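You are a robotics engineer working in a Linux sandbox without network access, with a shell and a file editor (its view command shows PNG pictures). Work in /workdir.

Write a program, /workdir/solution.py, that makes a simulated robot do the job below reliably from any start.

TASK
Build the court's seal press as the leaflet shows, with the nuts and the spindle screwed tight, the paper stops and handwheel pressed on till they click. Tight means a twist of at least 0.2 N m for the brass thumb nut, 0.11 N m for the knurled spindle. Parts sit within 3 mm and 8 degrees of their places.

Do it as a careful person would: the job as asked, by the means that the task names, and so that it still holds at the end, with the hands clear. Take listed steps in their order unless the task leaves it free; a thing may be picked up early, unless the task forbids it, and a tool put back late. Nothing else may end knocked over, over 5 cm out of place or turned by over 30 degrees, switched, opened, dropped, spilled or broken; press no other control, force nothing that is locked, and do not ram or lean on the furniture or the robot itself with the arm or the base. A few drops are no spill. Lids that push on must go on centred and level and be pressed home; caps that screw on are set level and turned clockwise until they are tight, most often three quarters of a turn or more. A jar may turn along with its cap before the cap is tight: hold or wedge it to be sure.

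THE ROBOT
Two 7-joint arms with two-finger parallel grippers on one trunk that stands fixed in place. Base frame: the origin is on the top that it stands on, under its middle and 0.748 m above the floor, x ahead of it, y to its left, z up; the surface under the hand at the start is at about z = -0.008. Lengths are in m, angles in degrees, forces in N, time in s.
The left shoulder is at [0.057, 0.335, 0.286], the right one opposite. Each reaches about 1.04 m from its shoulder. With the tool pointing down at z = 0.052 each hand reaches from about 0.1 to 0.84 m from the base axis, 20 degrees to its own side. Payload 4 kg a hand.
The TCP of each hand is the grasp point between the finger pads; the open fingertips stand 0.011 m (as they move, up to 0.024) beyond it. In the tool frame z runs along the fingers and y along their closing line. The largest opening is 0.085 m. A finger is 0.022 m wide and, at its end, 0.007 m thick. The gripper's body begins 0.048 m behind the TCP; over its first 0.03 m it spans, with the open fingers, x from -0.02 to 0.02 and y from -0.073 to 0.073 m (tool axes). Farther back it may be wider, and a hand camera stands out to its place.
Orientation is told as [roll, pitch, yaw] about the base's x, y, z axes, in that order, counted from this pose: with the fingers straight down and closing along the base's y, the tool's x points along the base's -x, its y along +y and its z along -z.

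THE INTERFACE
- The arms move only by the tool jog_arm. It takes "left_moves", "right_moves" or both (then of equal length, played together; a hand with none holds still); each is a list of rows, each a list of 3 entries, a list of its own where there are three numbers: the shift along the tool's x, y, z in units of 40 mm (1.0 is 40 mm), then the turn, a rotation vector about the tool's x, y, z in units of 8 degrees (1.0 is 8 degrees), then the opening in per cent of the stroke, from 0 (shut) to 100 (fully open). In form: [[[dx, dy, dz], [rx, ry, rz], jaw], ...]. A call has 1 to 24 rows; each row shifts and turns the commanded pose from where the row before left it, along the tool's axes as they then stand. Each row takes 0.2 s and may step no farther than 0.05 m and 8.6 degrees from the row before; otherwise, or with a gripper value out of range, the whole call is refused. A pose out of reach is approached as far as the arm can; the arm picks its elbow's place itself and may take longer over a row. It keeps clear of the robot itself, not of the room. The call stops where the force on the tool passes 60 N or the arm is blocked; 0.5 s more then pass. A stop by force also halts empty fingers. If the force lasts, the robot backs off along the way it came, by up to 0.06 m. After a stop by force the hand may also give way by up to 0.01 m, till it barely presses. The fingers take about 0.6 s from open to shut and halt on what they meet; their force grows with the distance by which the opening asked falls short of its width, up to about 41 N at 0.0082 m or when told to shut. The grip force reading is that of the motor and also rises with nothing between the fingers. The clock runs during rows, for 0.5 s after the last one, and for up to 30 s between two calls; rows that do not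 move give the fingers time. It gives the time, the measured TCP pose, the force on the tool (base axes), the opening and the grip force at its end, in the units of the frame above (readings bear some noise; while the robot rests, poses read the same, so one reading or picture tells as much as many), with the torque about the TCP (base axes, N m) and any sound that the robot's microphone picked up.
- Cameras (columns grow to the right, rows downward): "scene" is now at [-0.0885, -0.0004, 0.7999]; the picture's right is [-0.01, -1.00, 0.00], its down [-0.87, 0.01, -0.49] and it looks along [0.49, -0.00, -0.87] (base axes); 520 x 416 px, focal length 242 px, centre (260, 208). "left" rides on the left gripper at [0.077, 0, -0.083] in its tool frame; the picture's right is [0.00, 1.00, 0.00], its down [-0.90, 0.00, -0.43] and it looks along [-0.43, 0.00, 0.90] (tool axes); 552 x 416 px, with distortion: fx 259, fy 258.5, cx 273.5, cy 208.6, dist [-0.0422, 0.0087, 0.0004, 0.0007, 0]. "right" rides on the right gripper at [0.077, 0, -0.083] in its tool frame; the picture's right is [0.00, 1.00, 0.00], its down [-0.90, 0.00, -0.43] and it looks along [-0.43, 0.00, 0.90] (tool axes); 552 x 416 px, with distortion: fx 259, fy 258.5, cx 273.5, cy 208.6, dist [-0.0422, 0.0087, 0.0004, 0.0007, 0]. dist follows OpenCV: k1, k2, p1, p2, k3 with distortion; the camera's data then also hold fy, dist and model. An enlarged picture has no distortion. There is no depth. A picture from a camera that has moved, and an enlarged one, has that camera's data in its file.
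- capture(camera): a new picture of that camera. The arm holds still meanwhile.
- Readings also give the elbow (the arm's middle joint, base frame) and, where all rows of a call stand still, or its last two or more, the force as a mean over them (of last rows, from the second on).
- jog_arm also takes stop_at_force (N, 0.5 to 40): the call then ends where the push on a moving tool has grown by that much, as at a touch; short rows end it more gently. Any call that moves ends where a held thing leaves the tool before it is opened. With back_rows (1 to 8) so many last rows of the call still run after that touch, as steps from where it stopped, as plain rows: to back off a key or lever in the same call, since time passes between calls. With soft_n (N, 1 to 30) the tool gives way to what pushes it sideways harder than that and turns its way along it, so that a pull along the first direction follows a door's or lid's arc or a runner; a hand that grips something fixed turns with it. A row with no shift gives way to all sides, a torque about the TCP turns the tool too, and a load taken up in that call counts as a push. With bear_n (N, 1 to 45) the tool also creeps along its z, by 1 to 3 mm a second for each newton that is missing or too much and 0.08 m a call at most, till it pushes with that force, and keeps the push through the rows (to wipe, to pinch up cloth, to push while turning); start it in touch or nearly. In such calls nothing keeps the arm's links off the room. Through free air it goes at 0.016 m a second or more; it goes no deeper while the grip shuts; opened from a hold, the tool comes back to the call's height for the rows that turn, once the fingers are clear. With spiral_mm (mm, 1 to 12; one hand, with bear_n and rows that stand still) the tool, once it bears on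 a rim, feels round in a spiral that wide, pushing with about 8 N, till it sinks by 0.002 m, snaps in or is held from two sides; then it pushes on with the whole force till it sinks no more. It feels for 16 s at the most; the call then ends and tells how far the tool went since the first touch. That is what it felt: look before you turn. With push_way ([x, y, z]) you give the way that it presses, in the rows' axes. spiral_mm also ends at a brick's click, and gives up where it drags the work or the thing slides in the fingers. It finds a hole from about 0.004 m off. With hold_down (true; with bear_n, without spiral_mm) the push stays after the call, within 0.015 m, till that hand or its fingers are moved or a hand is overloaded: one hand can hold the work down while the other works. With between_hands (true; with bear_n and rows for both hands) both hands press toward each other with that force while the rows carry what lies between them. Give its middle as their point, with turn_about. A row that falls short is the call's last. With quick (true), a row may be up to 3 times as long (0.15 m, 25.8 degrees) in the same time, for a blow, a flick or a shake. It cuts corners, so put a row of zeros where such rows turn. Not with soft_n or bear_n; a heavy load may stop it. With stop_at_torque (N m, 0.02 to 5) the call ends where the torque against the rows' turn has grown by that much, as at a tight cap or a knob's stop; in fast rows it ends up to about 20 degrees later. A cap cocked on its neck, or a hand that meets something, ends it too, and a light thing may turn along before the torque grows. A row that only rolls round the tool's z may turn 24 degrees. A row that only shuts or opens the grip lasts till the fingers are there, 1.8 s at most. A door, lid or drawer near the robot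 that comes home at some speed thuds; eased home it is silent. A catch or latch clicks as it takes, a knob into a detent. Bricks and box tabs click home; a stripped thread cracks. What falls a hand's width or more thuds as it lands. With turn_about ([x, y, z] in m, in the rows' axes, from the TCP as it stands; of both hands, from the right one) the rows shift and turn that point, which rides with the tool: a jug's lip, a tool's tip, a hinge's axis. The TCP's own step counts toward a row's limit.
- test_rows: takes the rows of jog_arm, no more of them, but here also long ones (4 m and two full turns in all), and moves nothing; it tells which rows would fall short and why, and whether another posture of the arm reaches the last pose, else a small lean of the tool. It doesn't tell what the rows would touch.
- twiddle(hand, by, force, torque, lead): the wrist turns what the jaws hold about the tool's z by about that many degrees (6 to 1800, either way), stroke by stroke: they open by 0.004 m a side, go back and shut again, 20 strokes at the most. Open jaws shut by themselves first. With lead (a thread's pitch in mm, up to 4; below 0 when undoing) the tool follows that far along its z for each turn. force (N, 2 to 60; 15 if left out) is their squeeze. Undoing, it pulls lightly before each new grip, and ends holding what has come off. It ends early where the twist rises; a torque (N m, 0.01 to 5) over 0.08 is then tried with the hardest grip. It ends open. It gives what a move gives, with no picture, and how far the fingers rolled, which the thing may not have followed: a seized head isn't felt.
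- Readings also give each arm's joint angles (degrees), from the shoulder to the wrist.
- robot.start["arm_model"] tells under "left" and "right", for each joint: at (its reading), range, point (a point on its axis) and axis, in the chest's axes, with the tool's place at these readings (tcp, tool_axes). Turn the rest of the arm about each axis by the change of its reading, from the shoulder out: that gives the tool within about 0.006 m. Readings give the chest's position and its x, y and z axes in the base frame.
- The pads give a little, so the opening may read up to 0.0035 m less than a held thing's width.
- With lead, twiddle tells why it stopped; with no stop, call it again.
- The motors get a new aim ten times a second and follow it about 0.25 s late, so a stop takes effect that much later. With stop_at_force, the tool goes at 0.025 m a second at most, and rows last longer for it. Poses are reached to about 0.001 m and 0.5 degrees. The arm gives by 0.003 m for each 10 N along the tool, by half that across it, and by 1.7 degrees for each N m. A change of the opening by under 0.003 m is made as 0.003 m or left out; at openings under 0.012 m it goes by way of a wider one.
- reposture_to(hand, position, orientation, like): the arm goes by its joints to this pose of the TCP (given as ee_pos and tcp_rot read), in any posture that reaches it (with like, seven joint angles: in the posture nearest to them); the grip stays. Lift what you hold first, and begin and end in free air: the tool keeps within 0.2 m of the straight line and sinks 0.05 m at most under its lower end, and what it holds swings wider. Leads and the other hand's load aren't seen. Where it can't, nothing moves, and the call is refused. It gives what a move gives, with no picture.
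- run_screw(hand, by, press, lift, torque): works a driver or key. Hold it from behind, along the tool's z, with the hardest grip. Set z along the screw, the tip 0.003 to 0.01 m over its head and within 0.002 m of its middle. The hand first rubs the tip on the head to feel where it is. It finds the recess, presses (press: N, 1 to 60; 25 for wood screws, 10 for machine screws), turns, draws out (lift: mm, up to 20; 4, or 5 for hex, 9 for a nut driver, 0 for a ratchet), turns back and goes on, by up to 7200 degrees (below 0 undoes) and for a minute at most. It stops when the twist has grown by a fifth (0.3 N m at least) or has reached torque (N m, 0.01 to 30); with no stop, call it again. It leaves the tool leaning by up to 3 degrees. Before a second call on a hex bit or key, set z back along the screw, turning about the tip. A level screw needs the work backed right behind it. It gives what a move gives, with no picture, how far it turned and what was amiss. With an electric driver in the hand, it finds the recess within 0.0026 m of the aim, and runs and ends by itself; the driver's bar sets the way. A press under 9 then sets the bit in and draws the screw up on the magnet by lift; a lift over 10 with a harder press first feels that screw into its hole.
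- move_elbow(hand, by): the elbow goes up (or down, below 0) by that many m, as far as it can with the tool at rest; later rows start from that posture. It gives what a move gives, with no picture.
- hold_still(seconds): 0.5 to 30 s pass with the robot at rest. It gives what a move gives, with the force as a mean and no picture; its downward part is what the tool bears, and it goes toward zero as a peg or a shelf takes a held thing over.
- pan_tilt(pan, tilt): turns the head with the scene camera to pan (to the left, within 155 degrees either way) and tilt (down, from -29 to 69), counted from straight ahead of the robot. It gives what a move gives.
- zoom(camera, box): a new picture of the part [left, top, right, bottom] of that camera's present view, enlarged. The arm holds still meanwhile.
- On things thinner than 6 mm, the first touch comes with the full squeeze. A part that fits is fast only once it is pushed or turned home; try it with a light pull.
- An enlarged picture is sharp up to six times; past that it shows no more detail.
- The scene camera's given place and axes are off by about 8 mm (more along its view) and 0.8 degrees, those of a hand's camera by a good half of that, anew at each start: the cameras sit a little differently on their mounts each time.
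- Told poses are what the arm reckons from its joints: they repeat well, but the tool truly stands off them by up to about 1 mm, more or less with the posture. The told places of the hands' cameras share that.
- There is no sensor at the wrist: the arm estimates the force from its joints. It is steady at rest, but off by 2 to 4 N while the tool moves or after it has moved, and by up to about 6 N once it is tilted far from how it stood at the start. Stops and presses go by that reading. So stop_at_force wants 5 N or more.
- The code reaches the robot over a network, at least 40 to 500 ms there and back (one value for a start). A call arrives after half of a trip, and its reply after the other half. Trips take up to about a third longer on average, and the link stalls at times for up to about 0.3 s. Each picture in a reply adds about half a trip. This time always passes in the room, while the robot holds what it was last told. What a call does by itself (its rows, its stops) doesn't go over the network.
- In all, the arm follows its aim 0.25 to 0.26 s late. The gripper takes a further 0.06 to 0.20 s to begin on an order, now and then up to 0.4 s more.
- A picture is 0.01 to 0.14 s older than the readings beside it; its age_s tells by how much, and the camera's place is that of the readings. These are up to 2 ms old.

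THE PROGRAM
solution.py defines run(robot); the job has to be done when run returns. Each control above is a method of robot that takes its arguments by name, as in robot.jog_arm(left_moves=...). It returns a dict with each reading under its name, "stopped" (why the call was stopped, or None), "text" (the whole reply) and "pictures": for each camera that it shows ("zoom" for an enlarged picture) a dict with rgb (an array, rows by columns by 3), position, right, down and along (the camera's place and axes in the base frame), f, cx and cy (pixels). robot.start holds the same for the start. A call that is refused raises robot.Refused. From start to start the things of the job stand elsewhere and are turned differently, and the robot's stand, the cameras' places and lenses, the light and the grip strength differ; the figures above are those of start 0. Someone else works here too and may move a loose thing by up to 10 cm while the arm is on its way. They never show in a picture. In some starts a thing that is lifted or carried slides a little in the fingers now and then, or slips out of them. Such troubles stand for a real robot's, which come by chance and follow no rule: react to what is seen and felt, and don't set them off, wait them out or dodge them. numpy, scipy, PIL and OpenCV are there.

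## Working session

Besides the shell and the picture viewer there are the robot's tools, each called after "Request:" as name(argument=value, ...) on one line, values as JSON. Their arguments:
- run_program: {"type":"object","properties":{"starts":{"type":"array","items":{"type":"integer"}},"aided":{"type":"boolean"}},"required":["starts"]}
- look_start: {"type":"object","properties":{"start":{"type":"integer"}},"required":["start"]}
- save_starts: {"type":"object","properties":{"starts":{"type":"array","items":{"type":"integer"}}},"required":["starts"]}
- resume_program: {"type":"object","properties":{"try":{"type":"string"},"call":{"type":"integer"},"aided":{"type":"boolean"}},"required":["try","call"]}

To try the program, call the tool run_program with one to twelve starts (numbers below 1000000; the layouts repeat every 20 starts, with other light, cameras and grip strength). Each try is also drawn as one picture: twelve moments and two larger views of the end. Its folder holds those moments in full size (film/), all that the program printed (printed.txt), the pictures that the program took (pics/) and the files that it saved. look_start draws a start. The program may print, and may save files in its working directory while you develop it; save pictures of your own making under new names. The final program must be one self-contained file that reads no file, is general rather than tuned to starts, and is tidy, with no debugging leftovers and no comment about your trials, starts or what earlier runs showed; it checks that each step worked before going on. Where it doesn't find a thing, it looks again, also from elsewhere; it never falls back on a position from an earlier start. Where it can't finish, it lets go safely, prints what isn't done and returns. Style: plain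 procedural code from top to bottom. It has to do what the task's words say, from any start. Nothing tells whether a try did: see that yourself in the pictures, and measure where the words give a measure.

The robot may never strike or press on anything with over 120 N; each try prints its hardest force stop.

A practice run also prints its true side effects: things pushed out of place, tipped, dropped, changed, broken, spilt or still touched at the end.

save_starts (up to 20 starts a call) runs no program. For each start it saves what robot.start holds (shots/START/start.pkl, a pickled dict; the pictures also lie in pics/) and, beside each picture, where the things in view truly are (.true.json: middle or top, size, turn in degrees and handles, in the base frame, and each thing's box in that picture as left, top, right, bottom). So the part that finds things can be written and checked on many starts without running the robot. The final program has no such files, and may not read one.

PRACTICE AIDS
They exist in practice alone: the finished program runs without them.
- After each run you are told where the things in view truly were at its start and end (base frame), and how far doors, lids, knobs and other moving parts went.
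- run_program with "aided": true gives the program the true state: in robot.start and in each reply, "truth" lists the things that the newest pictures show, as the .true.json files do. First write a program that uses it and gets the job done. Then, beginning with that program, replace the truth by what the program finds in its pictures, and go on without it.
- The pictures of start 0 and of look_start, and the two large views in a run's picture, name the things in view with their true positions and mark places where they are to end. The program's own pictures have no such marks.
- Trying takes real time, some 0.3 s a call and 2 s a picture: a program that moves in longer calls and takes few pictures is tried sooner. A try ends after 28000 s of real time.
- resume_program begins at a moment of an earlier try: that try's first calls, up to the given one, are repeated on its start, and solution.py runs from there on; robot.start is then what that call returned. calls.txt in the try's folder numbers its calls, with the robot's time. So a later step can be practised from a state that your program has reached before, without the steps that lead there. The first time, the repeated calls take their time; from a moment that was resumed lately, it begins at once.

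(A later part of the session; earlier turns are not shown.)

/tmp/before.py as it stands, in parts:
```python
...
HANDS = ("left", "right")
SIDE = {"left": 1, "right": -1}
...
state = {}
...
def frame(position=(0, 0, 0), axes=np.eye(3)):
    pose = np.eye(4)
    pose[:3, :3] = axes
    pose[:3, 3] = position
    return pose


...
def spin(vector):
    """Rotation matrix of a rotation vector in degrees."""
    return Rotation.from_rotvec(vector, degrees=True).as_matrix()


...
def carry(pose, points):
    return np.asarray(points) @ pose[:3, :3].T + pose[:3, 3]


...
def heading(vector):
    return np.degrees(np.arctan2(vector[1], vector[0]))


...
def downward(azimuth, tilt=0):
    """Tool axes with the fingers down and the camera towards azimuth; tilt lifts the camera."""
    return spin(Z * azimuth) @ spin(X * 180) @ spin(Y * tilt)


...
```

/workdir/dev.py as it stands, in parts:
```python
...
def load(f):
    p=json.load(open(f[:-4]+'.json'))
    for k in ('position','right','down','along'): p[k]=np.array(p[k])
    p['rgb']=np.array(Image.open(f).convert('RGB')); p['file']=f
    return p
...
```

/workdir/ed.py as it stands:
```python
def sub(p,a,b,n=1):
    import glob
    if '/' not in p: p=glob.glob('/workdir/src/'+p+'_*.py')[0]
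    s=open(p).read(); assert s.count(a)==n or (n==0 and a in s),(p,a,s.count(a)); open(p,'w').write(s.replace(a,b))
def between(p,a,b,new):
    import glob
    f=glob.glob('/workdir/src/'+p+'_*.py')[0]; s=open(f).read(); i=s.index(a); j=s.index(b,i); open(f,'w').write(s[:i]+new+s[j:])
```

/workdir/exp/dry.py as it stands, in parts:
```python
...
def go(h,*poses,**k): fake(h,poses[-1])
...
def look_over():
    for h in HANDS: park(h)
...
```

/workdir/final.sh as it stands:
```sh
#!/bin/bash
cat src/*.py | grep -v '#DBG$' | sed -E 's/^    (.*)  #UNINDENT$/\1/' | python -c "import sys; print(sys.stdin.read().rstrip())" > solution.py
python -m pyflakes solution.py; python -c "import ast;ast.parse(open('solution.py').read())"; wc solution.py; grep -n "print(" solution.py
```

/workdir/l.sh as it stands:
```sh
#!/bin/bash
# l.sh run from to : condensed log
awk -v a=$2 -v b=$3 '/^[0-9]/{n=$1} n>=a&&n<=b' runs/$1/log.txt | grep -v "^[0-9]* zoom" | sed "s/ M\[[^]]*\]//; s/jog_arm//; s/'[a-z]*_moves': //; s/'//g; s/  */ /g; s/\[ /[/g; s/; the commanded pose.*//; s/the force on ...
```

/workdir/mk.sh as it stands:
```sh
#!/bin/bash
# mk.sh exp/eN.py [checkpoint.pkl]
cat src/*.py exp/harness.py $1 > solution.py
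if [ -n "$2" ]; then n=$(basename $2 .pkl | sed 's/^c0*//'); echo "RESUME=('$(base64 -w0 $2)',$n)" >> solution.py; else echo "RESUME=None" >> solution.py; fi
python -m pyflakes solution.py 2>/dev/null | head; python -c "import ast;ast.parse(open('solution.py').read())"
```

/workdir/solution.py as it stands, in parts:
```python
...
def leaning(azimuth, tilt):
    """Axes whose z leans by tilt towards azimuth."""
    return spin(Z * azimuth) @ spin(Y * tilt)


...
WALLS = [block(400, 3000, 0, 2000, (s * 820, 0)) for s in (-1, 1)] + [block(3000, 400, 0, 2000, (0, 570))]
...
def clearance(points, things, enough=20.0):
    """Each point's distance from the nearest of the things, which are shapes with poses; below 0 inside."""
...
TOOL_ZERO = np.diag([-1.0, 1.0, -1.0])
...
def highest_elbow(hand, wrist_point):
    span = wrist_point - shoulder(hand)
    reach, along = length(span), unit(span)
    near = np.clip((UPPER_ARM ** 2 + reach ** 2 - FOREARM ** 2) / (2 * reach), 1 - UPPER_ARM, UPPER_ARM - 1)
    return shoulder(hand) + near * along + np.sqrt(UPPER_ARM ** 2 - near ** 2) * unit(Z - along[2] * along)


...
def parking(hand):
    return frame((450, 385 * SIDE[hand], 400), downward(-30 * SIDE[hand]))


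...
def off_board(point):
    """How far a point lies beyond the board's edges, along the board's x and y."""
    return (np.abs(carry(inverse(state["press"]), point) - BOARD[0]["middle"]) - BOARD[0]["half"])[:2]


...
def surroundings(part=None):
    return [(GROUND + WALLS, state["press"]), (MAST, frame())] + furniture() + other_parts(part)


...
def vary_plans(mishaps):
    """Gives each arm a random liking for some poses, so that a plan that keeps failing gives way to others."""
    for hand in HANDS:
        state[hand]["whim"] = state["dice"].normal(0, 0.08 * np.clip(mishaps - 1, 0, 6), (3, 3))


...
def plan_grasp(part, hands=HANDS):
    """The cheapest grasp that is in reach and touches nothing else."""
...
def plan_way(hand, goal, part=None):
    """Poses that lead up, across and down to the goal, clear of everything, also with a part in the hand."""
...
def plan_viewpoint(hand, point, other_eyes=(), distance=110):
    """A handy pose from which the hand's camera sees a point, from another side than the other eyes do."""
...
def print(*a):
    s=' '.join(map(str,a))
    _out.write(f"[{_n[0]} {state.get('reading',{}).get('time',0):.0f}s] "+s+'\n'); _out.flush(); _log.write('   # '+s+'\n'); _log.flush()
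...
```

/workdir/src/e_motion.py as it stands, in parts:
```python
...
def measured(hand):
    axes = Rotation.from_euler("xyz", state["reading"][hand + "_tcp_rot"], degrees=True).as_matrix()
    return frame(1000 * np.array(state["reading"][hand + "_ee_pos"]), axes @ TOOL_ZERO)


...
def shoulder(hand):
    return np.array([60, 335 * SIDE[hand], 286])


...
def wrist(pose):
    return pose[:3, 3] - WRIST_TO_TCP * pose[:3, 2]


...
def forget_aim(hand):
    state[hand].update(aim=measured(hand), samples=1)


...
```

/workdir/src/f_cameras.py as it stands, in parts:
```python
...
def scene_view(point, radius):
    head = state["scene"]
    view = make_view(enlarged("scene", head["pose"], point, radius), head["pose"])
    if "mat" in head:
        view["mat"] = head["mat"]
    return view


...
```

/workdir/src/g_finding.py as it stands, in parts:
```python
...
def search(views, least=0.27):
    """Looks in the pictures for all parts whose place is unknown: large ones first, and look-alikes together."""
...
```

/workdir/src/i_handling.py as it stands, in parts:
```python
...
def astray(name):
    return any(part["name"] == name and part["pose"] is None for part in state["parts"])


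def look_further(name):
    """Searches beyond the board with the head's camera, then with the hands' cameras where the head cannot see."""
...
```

```bash
cd /workdir && cat > /tmp/e.py <<'EOF'
import sys; sys.path.insert(0,'/workdir')
from ed import sub, between
sub('g','def search(views, least=0.27):','def search(views, least=0.36):')
sub('i','''                part["pose"] = None
    search(views)
''','''                part["pose"] = None
    search(views)
    return views
''')
between('i','def look_further(name):','    round_press =','''def look_further(name, views):
    """Searches beyond the board, then with the hands' cameras; only at last does it go by doubtful sightings."""
    press = state["press"]
    outer = [scene_view(carry(press, (x, y, 0)), 130) for x in range(-520, 521, 260) for y in (-260, -85, 115, 290)
             if abs(x) > 300 or abs(y) > 200]
    search(outer)
    views = views + outer
''')
sub('i','''        search(views[-1:], 0.45)
    search(views)
''','''        search(views[-1:], 0.45)
    search(views, 0.27)
''')
sub('i','''    look_over()
    if astray(name):
        look_further(name)
''','''    views = look_over()
    if astray(name):
        look_further(name, views)
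''')
sub('i','''def free_arm(hand):
''','''def swing_to_front(hand):
    """Draws in an arm that is out to its side and swings it forward, close enough to its stand to pass the shelf."""
    foot, azimuth = shoulder(hand) * (1, 1, 0), heading(wrist(measured(hand)) - shoulder(hand))
    if SIDE[hand] * azimuth > 30:
        go(hand, *(frame(foot + spin(Z * angle) @ (200, 0, 260), downward(angle - 40 * SIDE[hand]))
                   for angle in np.linspace(azimuth, 0, 7)), step=20, free=False)


def free_arm(hand):
''')
sub('i','''    if measured(hand)[2, 3] > 200:
''','''    if measured(hand)[2, 3] > 200:
        swing_to_front(hand)
''')
EOF
python /tmp/e.py; cat > exp/peek.py <<'EOF'
def run(robot):
    state.clear(); state.update(robot=robot, reading=dict(robot.start), clicked=False)
    for hand in HANDS:
        state[hand] = {"jaw": 40.0}; forget_aim(hand)
    free_arm("right")
EOF
./mk.sh exp/peek.py; grep -n "look_over\|look_further" exp/dry.py | cut -c1-200
```

```text
12:def look_over():
```

Request:
resume_program(try="028_start132", call=504)

```text
start 132: the program ran to its end; ended at 962 s after 6 calls; force stops 0; side effects: none; picture: runs/030_start132/film.png
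truly, at the start (base frame, m): red counter die middle [0.377, 0.187, 0.014], turned 110.0 degrees; brass seal die middle [0.249, -0.197, 0.03], turned 119.0 degrees; steel guide bar middle [0.425, 0.165, 0.02], turned -97.0 degrees; green bridge middle [0.379, -0.212, 0.023], turned -97.0 degrees; long black pillar middle [0.497, 0.236, 0.007], turned 83.0 degrees; short brass pillar middle [0.367, 0.083, 0.02], turned 68.0 degrees; long black pillar middle [0.183, -0.284, 0.026], turned -163.0 degrees; short brass pillar middle [0.342, -0.376, 0.007], turned -10.0 degrees; brass thumb nut middle [0.406, 0.32, 0.007], turned -174.0 degrees; white paper stop middle [0.286, 0.351, 0.004], turned 60.0 degrees; brass thumb nut middle [0.258, -0.266, 0.015], turned -179.0 degrees; knurled spindle middle [0.199, -0.108, 0.021], turned 129.0 degrees; black handwheel middle [0.395, -0.049, 0.015], turned 84.0 degrees; seal press leaflet middle [0.555, -0.018, 0.13], turned -97.0 degrees; seal press base middle [0.297, -0.01, 0.061], turned -97.0 degrees; seal press board middle [0.312, -0.012, 0.016], turned -97.0 degrees
truly, at the end (base frame, m): red counter die middle [0.297, -0.011, 0.029], turned 43.0 degrees; brass seal die middle [0.297, -0.011, 0.058], turned 142.0 degrees; steel guide bar middle [0.297, -0.011, 0.064], turned -97.0 degrees; green bridge middle [0.379, -0.212, 0.023], turned -97.0 degrees; long black pillar middle [0.303, 0.041, 0.042], turned -139.0 degrees; short brass pillar middle [0.304, 0.041, 0.08], turned 48.0 degrees; long black pillar middle [0.291, -0.062, 0.042], turned -47.0 degrees; short brass pillar middle [0.032, -0.431, 0.007], turned 177.0 degrees; brass thumb nut middle [0.406, 0.32, 0.007], turned -174.0 degrees; white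 paper stop middle [0.333, 0.011, 0.028], turned -144.0 degrees; brass thumb nut middle [0.258, -0.266, 0.015], turned -179.0 degrees; white paper stop middle [0.327, -0.04, 0.028], turned -179.0 degrees; knurled spindle middle [0.199, -0.108, 0.021], turned 129.0 degrees; black handwheel middle [0.395, -0.049, 0.015], turned 84.0 degrees
```

```bash
cd /workdir && ./l.sh 030_start132 1 20 | cut -c1-260
```

```text
1 t=945.0 move_elbow {by: 0.3} | r [5.9 -446.6 77.9] [-0.2 -37.4 4.3] F[0.0 1.6 1.7] o=36.0 sw=-7 q=[-141 34 14 139 -28 48 6] e=[-128 -474 633] >> right hand out of reach approached as far as the arm can: row 1
2 t=947.8 {10} | r [6. -446.7 260.8] [-0.2 -37.2 4.3] F[0.5 0.0 2.5] o=32.8 sw=-0 q=[-132 4 21 126 -15 86 -16] e=[36 -348 706]
3 t=953.3 {24} | r [90.6 -529.1 260.6] [0.1 -0.4 138.6] F[0.6 0.5 -0.2] o=32.8 sw=-4 q=[-100 -12 -15 125 -3 66 45] e=[69 -244 698]
4 t=957.2 {16} | r [260.1 -333.8 260. ] [0.1 -0.3 -140.1] F[-0.4 0.1 1.8] o=32.8 sw=-25 q=[-66 -19 -46 125 -14 69 66] e=[-4 -207 683]
5 t=960.6 reposture_to {} | r [450.3 -385.1 400.2] [-0.1 -0.1 -150.0] F[-0.9 -0.4 0.7] o=32.8 sw=1 q=[-9 11 -1 77 0 92 38] e=[139 -348 699]
6 t=961.9 {3} | r [450.2 -385.3 404.4] [0.0 0.0 -150.0] F[-1.2 0.2 0.7] o=32.8 sw=1 q=[-9 11 -1 76 0 93 38] e=[138 -348 699]
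 # unwind right [0.2 -0.3 4.4 0. 0. 0. ] [-9.3 11.0 -1.3 76.3 0.2 92.7 38.0]
```

```bash
cd /workdir && ./final.sh >/dev/null 2>&1; cat > exp/cover.py <<'EOF'
import pickle,glob,sys
from solution import *
import solution as S
st=pickle.load(open(sorted(glob.glob('runs/026_start112/c0*.pkl'))[8],'rb')); state.update(st); vary_plans(0)
rd={}
for h in HANDS:
    p=parking(h); state[h]['aim']=p
    rd.update({h+'_ee_pos':p[:3,3]/1000,h+'_tcp_rot':Rotation.from_matrix(p[:3,:3]@TOOL_ZERO).as_euler('xyz',degrees=True),h+'_opening':.085,h+'_elbow':highest_elbow(h,wrist(p))/1000})
state['reading']=rd
part=[p for p in state['parts'] if p['name']=='brass pillar'][0]
rng=np.random.default_rng(1)
for x in range(630,-30,-60):
    row=''
    for y in range(-10,-620,-60):
        pt=np.array([x,y,state['press'][2,3]+10.])
        if off_board(pt).max()>0: pt[2]-=10
        part['pose']=frame(pt,leaning(rng.uniform(0,180),90))
        if clearance([pt],[t for t in surroundings(part)][1:]+[(WALLS,state['press'])])[0]<8: row+=' # '; continue
        try: h=plan_grasp(part)['hand']; g='g'
        except Failed: h='right'; g='-'
        try:
            t=plan_viewpoint(h,pt); v='v'
            try: plan_way(h,t)
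            except Failed: v='w'
        except Failed: v='-'
        row+=g+v+' '
    print(f'{x:4d}',row,flush=True)
EOF
time PYTHONPATH=$PYTHONPATH:. python -W ignore exp/cover.py
```

```text
 630 -- -- -- -- --  #  #  #  #  #  # 
 570 -- -- -- -- -v gv gv gv -v -v -v 
 510  #  #  #  # gv gv gv gv gv gv gv 
 450  #  #  #  # gv gv gv gv gv gv gv 
 390 gv  # gv  #  # gv gv gv gv gv -v 
 330  #  # gv gv gv gv gv gv gv gv gv 
 270  #  # gv gv  # gv gv gv gv gv -v 
 210 gv gv gv gv gv gv gv gv gv gv -v 
 150 gv gv gv -v gv gv gv gv gv gv  # 
  90 gv gv gv gv -v  #  # -v -v -v  # 
  30  #  # -v gv -v  #  # -v -v -v  # 
real	2m55.877s
user	2m55.790s
sys	0m0.076s
```

```bash
cd /workdir && ./final.sh 2>/dev/null | head -1; awk 'length>120' solution.py | wc -l; grep -c "DBG\|sketch\|truth\|checkpoint" solution.py; cp -r src bak/src_031; cp solution.py bak/solution_031.py
```

```text
 1853 11482 88992 solution.py
0
0
```

Request:
run_program(starts=[138,139,140,141,142,143,144,145,149,152,166,172])

```text
start 138: the program ran to its end; ended at 1758 s after 641 calls; force stops 0; side effects: none; picture: runs/031_start138/film.png
truly, at the start (base frame, m): red counter die middle [0.217, 0.114, 0.013], turned 11.0 degrees; brass seal die middle [0.261, -0.213, 0.03], turned -141.0 degrees; steel guide bar middle [0.402, 0.164, 0.019], turned -94.0 degrees; green bridge middle [0.376, -0.215, 0.023], turned -94.0 degrees; long black pillar middle [0.334, 0.252, 0.025], turned -128.0 degrees; short brass pillar middle [0.338, 0.157, 0.019], turned 14.0 degrees; long black pillar middle [0.316, -0.261, 0.025], turned 56.0 degrees; short brass pillar middle [0.203, -0.273, 0.019], turned -134.0 degrees; brass thumb nut middle [0.368, 0.296, 0.014], turned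 81.0 degrees; brass thumb nut middle [0.226, -0.329, 0.014], turned -93.0 degrees; white paper stop middle [0.349, -0.316, 0.014], turned 23.0 degrees; knurled spindle middle [0.275, -0.142, 0.02], turned 74.0 degrees; black handwheel middle [0.383, -0.06, 0.015], turned 114.0 degrees; seal press leaflet middle [0.542, -0.02, 0.13], turned -93.0 degrees; seal press base middle [0.284, -0.018, 0.06], turned -94.0 degrees; seal press board middle [0.299, -0.019, 0.015], turned -94.0 degrees
truly, at the end (base frame, m): red counter die middle [0.284, -0.019, 0.029], turned 22.0 degrees; brass seal die middle [0.284, -0.019, 0.058], turned -130.0 degrees; steel guide bar middle [0.285, -0.019, 0.063], turned -94.0 degrees; green bridge middle [0.284, -0.019, 0.099], turned -94.0 degrees; long black pillar middle [0.288, 0.033, 0.041], turned -132.0 degrees; short brass pillar middle [0.288, 0.033, 0.079], turned -50.0 degrees; long black pillar middle [0.281, -0.071, 0.041], turned 52.0 degrees; short brass pillar middle [0.281, -0.071, 0.079], turned -80.0 degrees; brass thumb nut middle [0.288, 0.033, 0.11], turned 2.0 degrees; white paper stop middle [0.319, 0.005, 0.027], turned -78.0 degrees; brass thumb nut middle [0.28, -0.07, 0.11], turned -139.0 degrees; white paper stop middle [0.315, -0.047, 0.027], turned -164.0 degrees; knurled spindle middle [0.284, -0.019, 0.106], turned -96.0 degrees; black handwheel middle [0.284, -0.019, 0.128], turned 124.0 degrees
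Trying the black pillar again: the fingers missed the black pillar.
The seal press is built.

start 139: the program ran to its end; ended at 1413 s after 603 calls; force stops 0; side effects: none; picture: runs/031_start139/film.png
truly, at the start (base frame, m): red counter die middle [0.239, 0.116, 0.008], turned 20.0 degrees; brass seal die middle [0.42, -0.043, 0.025], turned 3.0 degrees; steel guide bar middle [0.411, 0.176, 0.014], turned -92.0 degrees; green bridge middle [0.398, -0.204, 0.018], turned -92.0 degrees; long black pillar middle [0.445, 0.271, 0.02], turned -21.0 degrees; short brass pillar middle [0.334, 0.166, 0.014], turned -80.0 degrees; long black pillar middle [0.185, -0.301, 0.02], turned 33.0 degrees; short brass pillar middle [0.335, -0.281, 0.014], turned -40.0 degrees; brass thumb nut middle [0.361, 0.315, 0.009], turned -19.0 degrees; white paper stop middle [0.316, 0.223, 0.009], turned -127.0 degrees; brass thumb nut middle [0.186, -0.345, 0.004], turned -10.0 degrees; knurled spindle middle [0.408, 0.023, 0.015], turned 89.0 degrees; black handwheel middle [0.314, -0.156, 0.01], turned -92.0 degrees; seal press leaflet middle [0.554, -0.019, 0.125], turned -92.0 degrees; seal press base middle [0.3, -0.01, 0.056], turned -92.0 degrees; seal press board middle [0.315, -0.011, 0.01], turned -92.0 degrees
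truly, at the end (base frame, m): red counter die middle [0.3, -0.01, 0.024], turned 33.0 degrees; brass seal die middle [0.3, -0.01, 0.053], turned 16.0 degrees; steel guide bar middle [0.3, -0.011, 0.058], turned -91.0 degrees; green bridge middle [0.3, -0.011, 0.094], turned -92.0 degrees; long black pillar middle [0.301, 0.042, 0.036], turned -53.0 degrees; short brass pillar middle [0.302, 0.041, 0.074], turned -82.0 degrees; long black pillar middle [0.298, -0.062, 0.036], turned 106.0 degrees; short brass pillar middle [0.298, -0.063, 0.074], turned -42.0 degrees; brass thumb nut middle [0.301, 0.041, 0.105], turned -91.0 degrees; white paper stop middle [0.333, 0.014, 0.022], turned 173.0 degrees; brass thumb nut middle [0.298, -0.062, 0.105], turned 120.0 degrees; white paper stop middle [0.332, -0.038, 0.022], turned 51.0 degrees; knurled spindle middle [0.3, -0.011, 0.101], turned -69.0 degrees; black handwheel middle [0.3, -0.011, 0.123], turned -94.0 degrees
The seal press is built.

start 140: the program ran to its end; ended at 1558 s after 618 calls; force stops 0; side effects: none; picture: runs/031_start140/film.png
truly, at the start (base frame, m): red counter die middle [0.275, 0.122, 0.013], turned 74.0 degrees; brass seal die middle [0.287, -0.15, 0.03], turned -83.0 degrees; steel guide bar middle [0.413, 0.218, 0.019], turned -83.0 degrees; green bridge middle [0.466, -0.147, 0.023], turned 101.0 degrees; long black pillar middle [0.238, 0.329, 0.025], turned 89.0 degrees; short brass pillar middle [0.413, 0.045, 0.019], turned -18.0 degrees; long black pillar middle [0.446, -0.279, 0.025], turned 117.0 degrees; short brass pillar middle [0.395, -0.206, 0.019], turned 174.0 degrees; brass thumb nut middle [0.387, 0.367, 0.007], turned 112.0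 degrees; white paper stop middle [0.437, 0.296, 0.014], turned -84.0 degrees; brass thumb nut middle [0.351, -0.223, 0.014], turned 174.0 degrees; white paper stop middle [0.344, -0.345, 0.004], turned 77.0 degrees; knurled spindle middle [0.371, 0.174, 0.02], turned 32.0 degrees; black handwheel middle [0.369, -0.125, 0.015], turned -83.0 degrees; seal press leaflet middle [0.585, 0.047, 0.13], turned -83.0 degrees; seal press base middle [0.332, 0.017, 0.061], turned -83.0 degrees
truly, at the end (base frame, m): red counter die middle [0.332, 0.016, 0.029], turned 96.0 degrees; brass seal die middle [0.332, 0.016, 0.058], turned -76.0 degrees; steel guide bar middle [0.332, 0.017, 0.063], turned -83.0 degrees; green bridge middle [0.332, 0.017, 0.099], turned 97.0 degrees; short brass pillar middle [0.325, 0.068, 0.079], turned -11.0 degrees; long black pillar middle [0.338, -0.035, 0.041], turned 154.0 degrees; short brass pillar middle [0.338, -0.036, 0.079], turned -149.0 degrees; brass thumb nut middle [0.338, -0.035, 0.11], turned -58.0 degrees; white paper stop middle [0.361, 0.046, 0.027], turned -172.0 degrees; brass thumb nut middle [0.326, 0.068, 0.11], turned -175.0 degrees; white paper stop middle [0.368, -0.006, 0.027], turned -107.0 degrees; knurled spindle middle [0.332, 0.017, 0.106], turned -121.0 degrees; black handwheel middle [0.332, 0.017, 0.128], turned -91.0 degrees
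Trying the bridge again: stopped in row 5 (right hand): the held thing left the tool; the commanded pose is now the measured one.
The seal press is built.

start 141: the program ran to its end; ended at 1588 s after 664 calls; force stops 0; side effects: none; picture: runs/031_start141/film.png
truly, at the start (base frame, m): red counter die middle [0.252, 0.169, 0.015], turned -96.0 degrees; brass seal die middle [0.38, -0.064, 0.032], turned 100.0 degrees; steel guide bar middle [0.425, 0.18, 0.021], turned -96.0 degrees; green bridge middle [0.383, -0.197, 0.025], turned -96.0 degrees; long black pillar middle [0.36, 0.231, 0.027], turned 11.0 degrees; short brass pillar middle [0.353, 0.095, 0.021], turned -5.0 degrees; long black pillar middle [0.376, -0.294, 0.027], turned 34.0 degrees; short brass pillar middle [0.221, -0.312, 0.021], turned -153.0 degrees; brass thumb nut middle [0.34, 0.329, 0.016], turned 96.0 degrees; brass thumb nut middle [0.432, -0.263, 0.009], turned 129.0 degrees; knurled spindle middle [0.316, 0.222, 0.022], turned 96.0 degrees; black handwheel middle [0.303, -0.143, 0.017], turned -96.0 degrees; seal press leaflet middle [0.552, -0.025, 0.132], turned -96.0 degrees; seal press base middle [0.299, 0.003, 0.063], turned -96.0 degrees; seal press board middle [0.314, 0.002, 0.017], turned -96.0 degrees
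truly, at the end (base frame, m): red counter die middle [0.3, 0.003, 0.031], turned -88.0 degrees; brass seal die middle [0.3, 0.003, 0.06], turned 110.0 degrees; steel guide bar middle [0.3, 0.003, 0.065], turned -96.0 degrees; green bridge middle [0.299, 0.003, 0.101], turned -96.0 degrees; long black pillar middle [0.306, 0.055, 0.043], turned -26.0 degrees; short brass pillar middle [0.306, 0.055, 0.081], turned 33.0 degrees; long black pillar middle [0.294, -0.048, 0.043], turned 87.0 degrees; short brass pillar middle [0.294, -0.049, 0.081], turned -64.0 degrees; brass thumb nut middle [0.306, 0.055, 0.112], turned 82.0 degrees; white paper stop middle [0.336, 0.025, 0.029], turned -66.0 degrees; brass thumb nut middle [0.294, -0.049, 0.112], turned 154.0 degrees; white paper stop middle [0.33, -0.027, 0.029], turned 153.0 degrees; black handwheel middle [0.299, 0.003, 0.13], turned -86.0 degrees
The seal press is built.

start 142: the program ran to its end; ended at 1667 s after 643 calls; force stops 0; side effects: none; picture: runs/031_start142/film.png
truly, at the start (base frame, m): red counter die middle [0.351, 0.148, 0.011], turned -33.0 degrees; brass seal die middle [0.422, -0.114, 0.027], turned -155.0 degrees; steel guide bar middle [0.462, 0.109, 0.017], turned -97.0 degrees; green bridge middle [0.418, -0.268, 0.02], turned -97.0 degrees; long black pillar middle [0.328, 0.219, 0.023], turned 32.0 degrees; short brass pillar middle [0.387, 0.094, 0.017], turned 84.0 degrees; long black pillar middle [0.4, -0.397, 0.023], turned -176.0 degrees; short brass pillar middle [0.474, -0.343, 0.004], turned -96.0 degrees; brass thumb nut middle [0.371, 0.259, 0.012], turned -68.0 degrees; white paper stop middle [0.363, 0.214, 0.011], turned -150.0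 degrees; brass thumb nut middle [0.345, -0.363, 0.012], turned 53.0 degrees; white paper stop middle [0.364, -0.458, 0.001], turned -100.0 degrees; knurled spindle middle [0.38, 0.044, 0.017], turned 159.0 degrees; black handwheel middle [0.277, -0.209, 0.012], turned -119.0 degrees; seal press leaflet middle [0.589, -0.097, 0.127], turned -97.0 degrees; seal press base middle [0.336, -0.068, 0.058], turned -97.0 degrees
truly, at the end (base frame, m): red counter die middle [0.335, -0.068, 0.027], turned -100.0 degrees; brass seal die middle [0.336, -0.068, 0.055], turned -146.0 degrees; steel guide bar middle [0.336, -0.069, 0.061], turned -97.0 degrees; green bridge middle [0.336, -0.068, 0.096], turned -96.0 degrees; long black pillar middle [0.342, -0.017, 0.039], turned 25.0 degrees; short brass pillar middle [0.342, -0.016, 0.077], turned -13.0 degrees; long black pillar middle [0.33, -0.12, 0.039], turned -123.0 degrees; short brass pillar middle [0.329, -0.12, 0.077], turned 5.0 degrees; brass thumb nut middle [0.342, -0.017, 0.108], turned -88.0 degrees; white paper stop middle [0.372, -0.046, 0.025], turned -78.0 degrees; brass thumb nut middle [0.33, -0.12, 0.108], turned -7.0 degrees; white paper stop middle [0.365, -0.098, 0.025], turned 76.0 degrees; knurled spindle middle [0.336, -0.068, 0.104], turned -125.0 degrees; black handwheel middle [0.336, -0.068, 0.126], turned -95.0 degrees
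The seal press is built.

start 143: the program ran to its end; ended at 1655 s after 635 calls; force stops 0; side effects: none; picture: runs/031_start143/film.png
truly, at the start (base frame, m): red counter die middle [0.381, 0.006, 0.016], turned 15.0 degrees; brass seal die middle [0.215, -0.136, 0.032], turned -89.0 degrees; steel guide bar middle [0.377, 0.218, 0.022], turned -89.0 degrees; green bridge middle [0.386, -0.162, 0.025], turned -89.0 degrees; long black pillar middle [0.328, 0.288, 0.028], turned 75.0 degrees; short brass pillar middle [0.27, 0.189, 0.022], turned 89.0 degrees; long black pillar middle [0.391, -0.286, 0.028], turned 140.0 degrees; short brass pillar middle [0.185, -0.293, 0.022], turned -34.0 degrees; brass thumb nut middle [0.25, 0.345, 0.017], turned -177.0 degrees; white paper stop middle [0.268, 0.308, 0.016], turned -71.0 degrees; brass thumb nut middle [0.275, -0.294, 0.017], turned 40.0 degrees; white paper stop middle [0.338, -0.205, 0.016], turned 56.0 degrees; knurled spindle middle [0.326, 0.135, 0.023], turned -64.0 degrees; black handwheel middle [0.3, -0.119, 0.017], turned -89.0 degrees; seal press leaflet middle [0.531, 0.032, 0.132], turned -89.0 degrees; seal press base middle [0.276, 0.026, 0.063], turned -89.0 degrees
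truly, at the end (base frame, m): red counter die middle [0.276, 0.026, 0.032], turned -28.0 degrees; brass seal die middle [0.277, 0.026, 0.06], turned -72.0 degrees; steel guide bar middle [0.277, 0.025, 0.066], turned -89.0 degrees; green bridge middle [0.277, 0.026, 0.101], turned -89.0 degrees; long black pillar middle [0.275, 0.078, 0.044], turned 76.0 degrees; short brass pillar middle [0.275, 0.078, 0.082], turned 15.0 degrees; long black pillar middle [0.277, -0.026, 0.044], turned -173.0 degrees; short brass pillar middle [0.278, -0.026, 0.082], turned 171.0 degrees; brass thumb nut middle [0.275, 0.078, 0.113], turned -134.0 degrees; white paper stop middle [0.31, 0.001, 0.03], turned -106.0 degrees; brass thumb nut middle [0.277, -0.026, 0.113], turned 46.0 degrees; white paper stop middle [0.309, 0.053, 0.03], turned 121.0 degrees; knurled spindle middle [0.277, 0.026, 0.109], turned 48.0 degrees; black handwheel middle [0.277, 0.026, 0.131], turned -72.0 degrees
The seal press is built.

start 144: the program ran to its end; ended at 1620 s after 667 calls; force stops 0; side effects: none; picture: runs/031_start144/film.png
truly, at the start (base frame, m): red counter die middle [0.216, 0.213, 0.013], turned 160.0 degrees; brass seal die middle [0.177, -0.092, 0.03], turned -91.0 degrees; steel guide bar middle [0.355, 0.254, 0.019], turned -91.0 degrees; green bridge middle [0.333, -0.004, 0.015], turned -94.0 degrees; long black pillar middle [0.317, 0.31, 0.025], turned -42.0 degrees; short brass pillar middle [0.27, 0.165, 0.019], turned 91.0 degrees; long black pillar middle [0.311, -0.211, 0.025], turned 26.0 degrees; short brass pillar middle [0.349, -0.248, 0.019], turned 132.0 degrees; brass thumb nut middle [0.399, 0.306, 0.014], turned -15.0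 degrees; white paper stop middle [0.236, 0.381, 0.014], turned 10.0 degrees; brass thumb nut middle [0.238, -0.188, 0.014], turned 86.0 degrees; white paper stop middle [0.218, -0.247, 0.014], turned -159.0 degrees; knurled spindle middle [0.273, 0.237, 0.02], turned -39.0 degrees; black handwheel middle [0.262, -0.079, 0.015], turned -91.0 degrees; seal press leaflet middle [0.5, 0.06, 0.13], turned -91.0 degrees; seal press base middle [0.246, 0.066, 0.06], turned -91.0 degrees
truly, at the end (base frame, m): red counter die middle [0.246, 0.066, 0.029], turned -156.0 degrees; brass seal die middle [0.245, 0.066, 0.058], turned -69.0 degrees; steel guide bar middle [0.245, 0.067, 0.063], turned -92.0 degrees; green bridge middle [0.246, 0.067, 0.099], turned -91.0 degrees; long black pillar middle [0.247, 0.118, 0.041], turned 100.0 degrees; short brass pillar middle [0.247, 0.119, 0.079], turned 90.0 degrees; long black pillar middle [0.244, 0.014, 0.041], turned 24.0 degrees; short brass pillar middle [0.244, 0.014, 0.079], turned 127.0 degrees; brass thumb nut middle [0.247, 0.118, 0.11], turned -75.0 degrees; white paper stop middle [0.279, 0.092, 0.027], turned -74.0 degrees; brass thumb nut middle [0.244, 0.015, 0.11], turned 94.0 degrees; white paper stop middle [0.278, 0.04, 0.027], turned 150.0 degrees; knurled spindle middle [0.246, 0.067, 0.106], turned -96.0 degrees; black handwheel middle [0.246, 0.067, 0.128], turned -93.0 degrees
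Trying the paper stop again: stopped in row 6 (right hand): the held thing left the tool; the commanded pose is now the measured one.
Trying the bridge again: stopped in row 4 (right hand): the held thing left the tool; the commanded pose is now the measured one.
Trying the spindle again: stopped in row 6 (left hand): the held thing left the tool; the commanded pose is now the measured one.
The seal press is built.

start 145: the program ran to its end; ended at 1585 s after 631 calls; force stops 0; side effects: none; picture: runs/031_start145/film.png
truly, at the start (base frame, m): red counter die middle [0.226, 0.059, 0.009], turned -68.0 degrees; brass seal die middle [0.423, -0.076, 0.025], turned 179.0 degrees; steel guide bar middle [0.424, 0.185, 0.015], turned -94.0 degrees; green bridge middle [0.398, -0.194, 0.018], turned -94.0 degrees; long black pillar middle [0.247, 0.296, 0.021], turned -74.0 degrees; short brass pillar middle [0.324, 0.171, 0.015], turned 82.0 degrees; long black pillar middle [0.348, -0.318, 0.021], turned 131.0 degrees; short brass pillar middle [0.46, -0.281, 0.002], turned 84.0 degrees; brass thumb nut middle [0.309, 0.306, 0.01], turned -17.0 degrees; white paper stop middle [0.353, 0.269, 0.009], turned 26.0 degrees; brass thumb nut middle [0.271, -0.319, 0.01], turned 158.0 degrees; knurled spindle middle [0.226, -0.058, 0.016], turned -2.0 degrees; black handwheel middle [0.256, -0.164, 0.01], turned 52.0 degrees; seal press leaflet middle [0.56, -0.014, 0.125], turned -94.0 degrees; seal press base middle [0.306, 0.003, 0.056], turned -94.0 degrees; seal press board middle [0.321, 0.002, 0.011], turned -94.0 degrees
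truly, at the end (base frame, m): red counter die middle [0.306, 0.002, 0.025], turned -26.0 degrees; brass seal die middle [0.307, 0.003, 0.053], turned -154.0 degrees; steel guide bar middle [0.306, 0.003, 0.059], turned -94.0 degrees; green bridge middle [0.307, 0.002, 0.094], turned -94.0 degrees; long black pillar middle [0.31, 0.054, 0.037], turned 115.0 degrees; short brass pillar middle [0.31, 0.054, 0.075], turned 18.0 degrees; long black pillar middle [0.303, -0.05, 0.037], turned 166.0 degrees; short brass pillar middle [0.303, -0.05, 0.075], turned 83.0 degrees; brass thumb nut middle [0.31, 0.054, 0.106], turned -48.0 degrees; white paper stop middle [0.341, 0.026, 0.023], turned 176.0 degrees; brass thumb nut middle [0.303, -0.05, 0.106], turned 152.0 degrees; white paper stop middle [0.337, -0.026, 0.023], turned -167.0 degrees; black handwheel middle [0.307, 0.002, 0.124], turned 76.0 degrees
The seal press is built.

start 149: the program ran to its end; ended at 1481 s after 628 calls; force stops 0; side effects: none; picture: runs/031_start149/film.png
truly, at the start (base frame, m): red counter die middle [0.369, 0.158, 0.014], turned 36.0 degrees; brass seal die middle [0.29, -0.25, 0.031], turned 75.0 degrees; steel guide bar middle [0.448, 0.151, 0.02], turned -92.0 degrees; green bridge middle [0.398, -0.16, 0.016], turned -1.0 degrees; long black pillar middle [0.246, 0.292, 0.026], turned -40.0 degrees; short brass pillar middle [0.257, 0.004, 0.02], turned 159.0 degrees; long black pillar middle [0.223, -0.302, 0.026], turned -162.0 degrees; short brass pillar middle [0.387, -0.257, 0.02], turned -30.0 degrees; brass thumb nut middle [0.485, 0.268, 0.015], turned 154.0 degrees; white paper stop middle [0.309, 0.314, 0.005], turned 71.0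 degrees; brass thumb nut middle [0.44, -0.365, 0.015], turned -46.0 degrees; knurled spindle middle [0.398, 0.09, 0.021], turned 151.0 degrees; black handwheel middle [0.452, 0.022, 0.016], turned -89.0 degrees; seal press leaflet middle [0.589, -0.045, 0.131], turned -92.0 degrees; seal press base middle [0.335, -0.034, 0.062], turned -92.0 degrees; seal press board middle [0.35, -0.035, 0.016], turned -92.0 degrees
truly, at the end (base frame, m): red counter die middle [0.335, -0.034, 0.03], turned 4.0 degrees; brass seal die middle [0.335, -0.034, 0.059], turned 103.0 degrees; steel guide bar middle [0.334, -0.034, 0.064], turned -92.0 degrees; green bridge middle [0.334, -0.035, 0.1], turned 88.0 degrees; long black pillar middle [0.337, 0.018, 0.042], turned 82.0 degrees; short brass pillar middle [0.337, 0.018, 0.08], turned 156.0 degrees; long black pillar middle [0.333, -0.086, 0.042], turned -66.0 degrees; short brass pillar middle [0.333, -0.086, 0.08], turned -3.0 degrees; brass thumb nut middle [0.337, 0.018, 0.111], turned 105.0 degrees; white paper stop middle [0.369, -0.01, 0.028], turned -83.0 degrees; brass thumb nut middle [0.332, -0.086, 0.111], turned -12.0 degrees; white paper stop middle [0.366, -0.062, 0.028], turned -63.0 degrees; knurled spindle middle [0.334, -0.035, 0.107], turned -176.0 degrees; black handwheel middle [0.334, -0.035, 0.129], turned -91.0 degrees
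The seal press is built.

start 152: the program ran to its end; ended at 1676 s after 674 calls; force stops 0; side effects: none; picture: runs/031_start152/film.png
truly, at the start (base frame, m): red counter die middle [0.377, 0.187, 0.015], turned 110.0 degrees; brass seal die middle [0.249, -0.197, 0.031], turned 119.0 degrees; steel guide bar middle [0.425, 0.165, 0.021], turned -97.0 degrees; green bridge middle [0.379, -0.212, 0.024], turned -97.0 degrees; long black pillar middle [0.497, 0.236, 0.008], turned 83.0 degrees; short brass pillar middle [0.367, 0.083, 0.021], turned 68.0 degrees; long black pillar middle [0.183, -0.284, 0.027], turned -163.0 degrees; short brass pillar middle [0.342, -0.376, 0.008], turned -10.0 degrees; brass thumb nut middle [0.406, 0.32, 0.009], turned -174.0 degrees; brass thumb nut middle [0.258, -0.266, 0.016], turned -179.0 degrees; white paper stop middle [0.24, -0.32, 0.015], turned 53.0 degrees; knurled spindle middle [0.199, -0.108, 0.022], turned 129.0 degrees; black handwheel middle [0.395, -0.049, 0.016], turned 84.0 degrees; seal press leaflet middle [0.555, -0.018, 0.131], turned -97.0 degrees; seal press base middle [0.297, -0.01, 0.062], turned -97.0 degrees; seal press board middle [0.312, -0.012, 0.017], turned -97.0 degrees
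truly, at the end (base frame, m): red counter die middle [0.297, -0.01, 0.031], turned 50.0 degrees; brass seal die middle [0.298, -0.011, 0.059], turned 141.0 degrees; steel guide bar middle [0.297, -0.01, 0.065], turned -97.0 degrees; green bridge middle [0.298, -0.011, 0.1], turned -97.0 degrees; long black pillar middle [0.304, 0.041, 0.043], turned -138.0 degrees; short brass pillar middle [0.304, 0.041, 0.081], turned 50.0 degrees; long black pillar middle [0.291, -0.062, 0.043], turned -61.0 degrees; short brass pillar middle [0.291, -0.062, 0.081], turned 35.0 degrees; brass thumb nut middle [0.291, -0.062, 0.112], turned 30.0 degrees; white paper stop middle [0.333, 0.011, 0.029], turned -143.0 degrees; brass thumb nut middle [0.304, 0.041, 0.112], turned -173.0 degrees; white paper stop middle [0.327, -0.04, 0.029], turned -176.0 degrees; black handwheel middle [0.298, -0.011, 0.13], turned 91.0 degrees
Trying the counter die again: the left arm cannot follow its way.
Trying the seal die again: the seal die has moved.
Trying the bridge again: stopped in row 4 (right hand): the held thing left the tool; the commanded pose is now the measured one.
The seal press is built.

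start 166: the program ran to its end; ended at 1599 s after 637 calls; force stops 0; side effects: none; picture: runs/031_start166/film.png
truly, at the start (base frame, m): red counter die middle [0.408, 0.117, 0.006], turned 162.0 degrees; brass seal die middle [0.235, -0.161, 0.023], turned -75.0 degrees; steel guide bar middle [0.404, 0.219, 0.012], turned -92.0 degrees; green bridge middle [0.401, -0.162, 0.016], turned -92.0 degrees; long black pillar middle [0.333, 0.27, 0.018], turned 6.0 degrees; short brass pillar middle [0.278, 0.15, 0.012], turned -107.0 degrees; long black pillar middle [0.195, -0.282, 0.018], turned 29.0 degrees; short brass pillar middle [0.219, -0.245, 0.012], turned -92.0 degrees; brass thumb nut middle [0.283, 0.302, 0.007], turned -137.0 degrees; white paper stop middle [0.424, 0.321, 0.007], turned -123.0 degrees; brass thumb nut middle [0.341, -0.287, 0.007], turned 69.0 degrees; knurled spindle middle [0.233, 0.214, 0.013], turned 123.0 degrees; black handwheel middle [0.307, -0.157, 0.008], turned -101.0 degrees; seal press leaflet middle [0.548, 0.024, 0.123], turned -92.0 degrees; seal press base middle [0.293, 0.032, 0.054], turned -92.0 degrees; seal press board middle [0.308, 0.032, 0.008], turned -92.0 degrees
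truly, at the end (base frame, m): red counter die middle [0.293, 0.032, 0.022], turned 130.0 degrees; brass seal die middle [0.293, 0.032, 0.051], turned -47.0 degrees; steel guide bar middle [0.294, 0.032, 0.056], turned -92.0 degrees; green bridge middle [0.293, 0.032, 0.092], turned -92.0 degrees; long black pillar middle [0.296, 0.084, 0.034], turned 4.0 degrees; long black pillar middle [0.292, -0.02, 0.034], turned 104.0 degrees; short brass pillar middle [0.292, -0.02, 0.072], turned -120.0 degrees; brass thumb nut middle [0.295, 0.084, 0.103], turned -171.0 degrees; white paper stop middle [0.327, 0.057, 0.02], turned 125.0 degrees; brass thumb nut middle [0.292, -0.02, 0.103], turned 47.0 degrees; white paper stop middle [0.325, 0.005, 0.02], turned 25.0 degrees; black handwheel middle [0.293, 0.032, 0.121], turned -87.0 degrees
Trying the paper stop again: too little of the paper stop stands out of the fingers.
The seal press is built.

start 172: the program ran to its end; ended at 1565 s after 630 calls; force stops 0; side effects: none; picture: runs/031_start172/film.png
truly, at the start (base frame, m): red counter die middle [0.377, 0.187, 0.011], turned 110.0 degrees; brass seal die middle [0.249, -0.197, 0.027], turned 119.0 degrees; steel guide bar middle [0.425, 0.165, 0.017], turned -97.0 degrees; green bridge middle [0.379, -0.212, 0.02], turned -97.0 degrees; long black pillar middle [0.497, 0.236, 0.004], turned 83.0 degrees; short brass pillar middle [0.367, 0.083, 0.017], turned 68.0 degrees; long black pillar middle [0.183, -0.284, 0.023], turned -163.0 degrees; short brass pillar middle [0.342, -0.376, 0.004], turned -10.0 degrees; brass thumb nut middle [0.406, 0.32, 0.004], turned -174.0 degrees; white paper stop middle [0.286, 0.351,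 0.001], turned 60.0 degrees; brass thumb nut middle [0.258, -0.266, 0.012], turned -179.0 degrees; white paper stop middle [0.24, -0.32, 0.011], turned 53.0 degrees; knurled spindle middle [0.199, -0.108, 0.018], turned 129.0 degrees; black handwheel middle [0.395, -0.049, 0.012], turned 84.0 degrees; seal press leaflet middle [0.555, -0.018, 0.127], turned -97.0 degrees; seal press base middle [0.297, -0.01, 0.058], turned -97.0 degrees
truly, at the end (base frame, m): red counter die middle [0.297, -0.01, 0.027], turned 44.0 degrees; brass seal die middle [0.297, -0.011, 0.055], turned 142.0 degrees; steel guide bar middle [0.297, -0.011, 0.061], turned -97.0 degrees; green bridge middle [0.297, -0.01, 0.096], turned -97.0 degrees; long black pillar middle [0.304, 0.041, 0.039], turned -138.0 degrees; short brass pillar middle [0.303, 0.041, 0.077], turned 47.0 degrees; long black pillar middle [0.291, -0.062, 0.039], turned -54.0 degrees; short brass pillar middle [0.291, -0.062, 0.077], turned 35.0 degrees; brass thumb nut middle [0.291, -0.062, 0.107], turned 41.0 degrees; white paper stop middle [0.333, 0.011, 0.025], turned 110.0 degrees; brass thumb nut middle [0.304, 0.041, 0.107], turned -173.0 degrees; white paper stop middle [0.327, -0.041, 0.025], turned -178.0 degrees; black handwheel middle [0.297, -0.01, 0.125], turned 91.0 degrees
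The seal press is built.
```

```bash
cd /workdir && cmp solution.py bak/solution_031.py && echo same && wc -l solution.py && ls runs | tail -14 && ls runs/031_start144 && grep -nE "open\(|pickle|truth|imwrite|\.save\(" solution.py | head
```

```text
same
1853 solution.py
029_start132
030_start132
031_start138
031_start139
031_start140
031_start141
031_start142
031_start143
031_start144
031_start145
031_start149
031_start152
031_start166
031_start172
calls.txt
film
film.png
pics
printed.txt
solution.py
```

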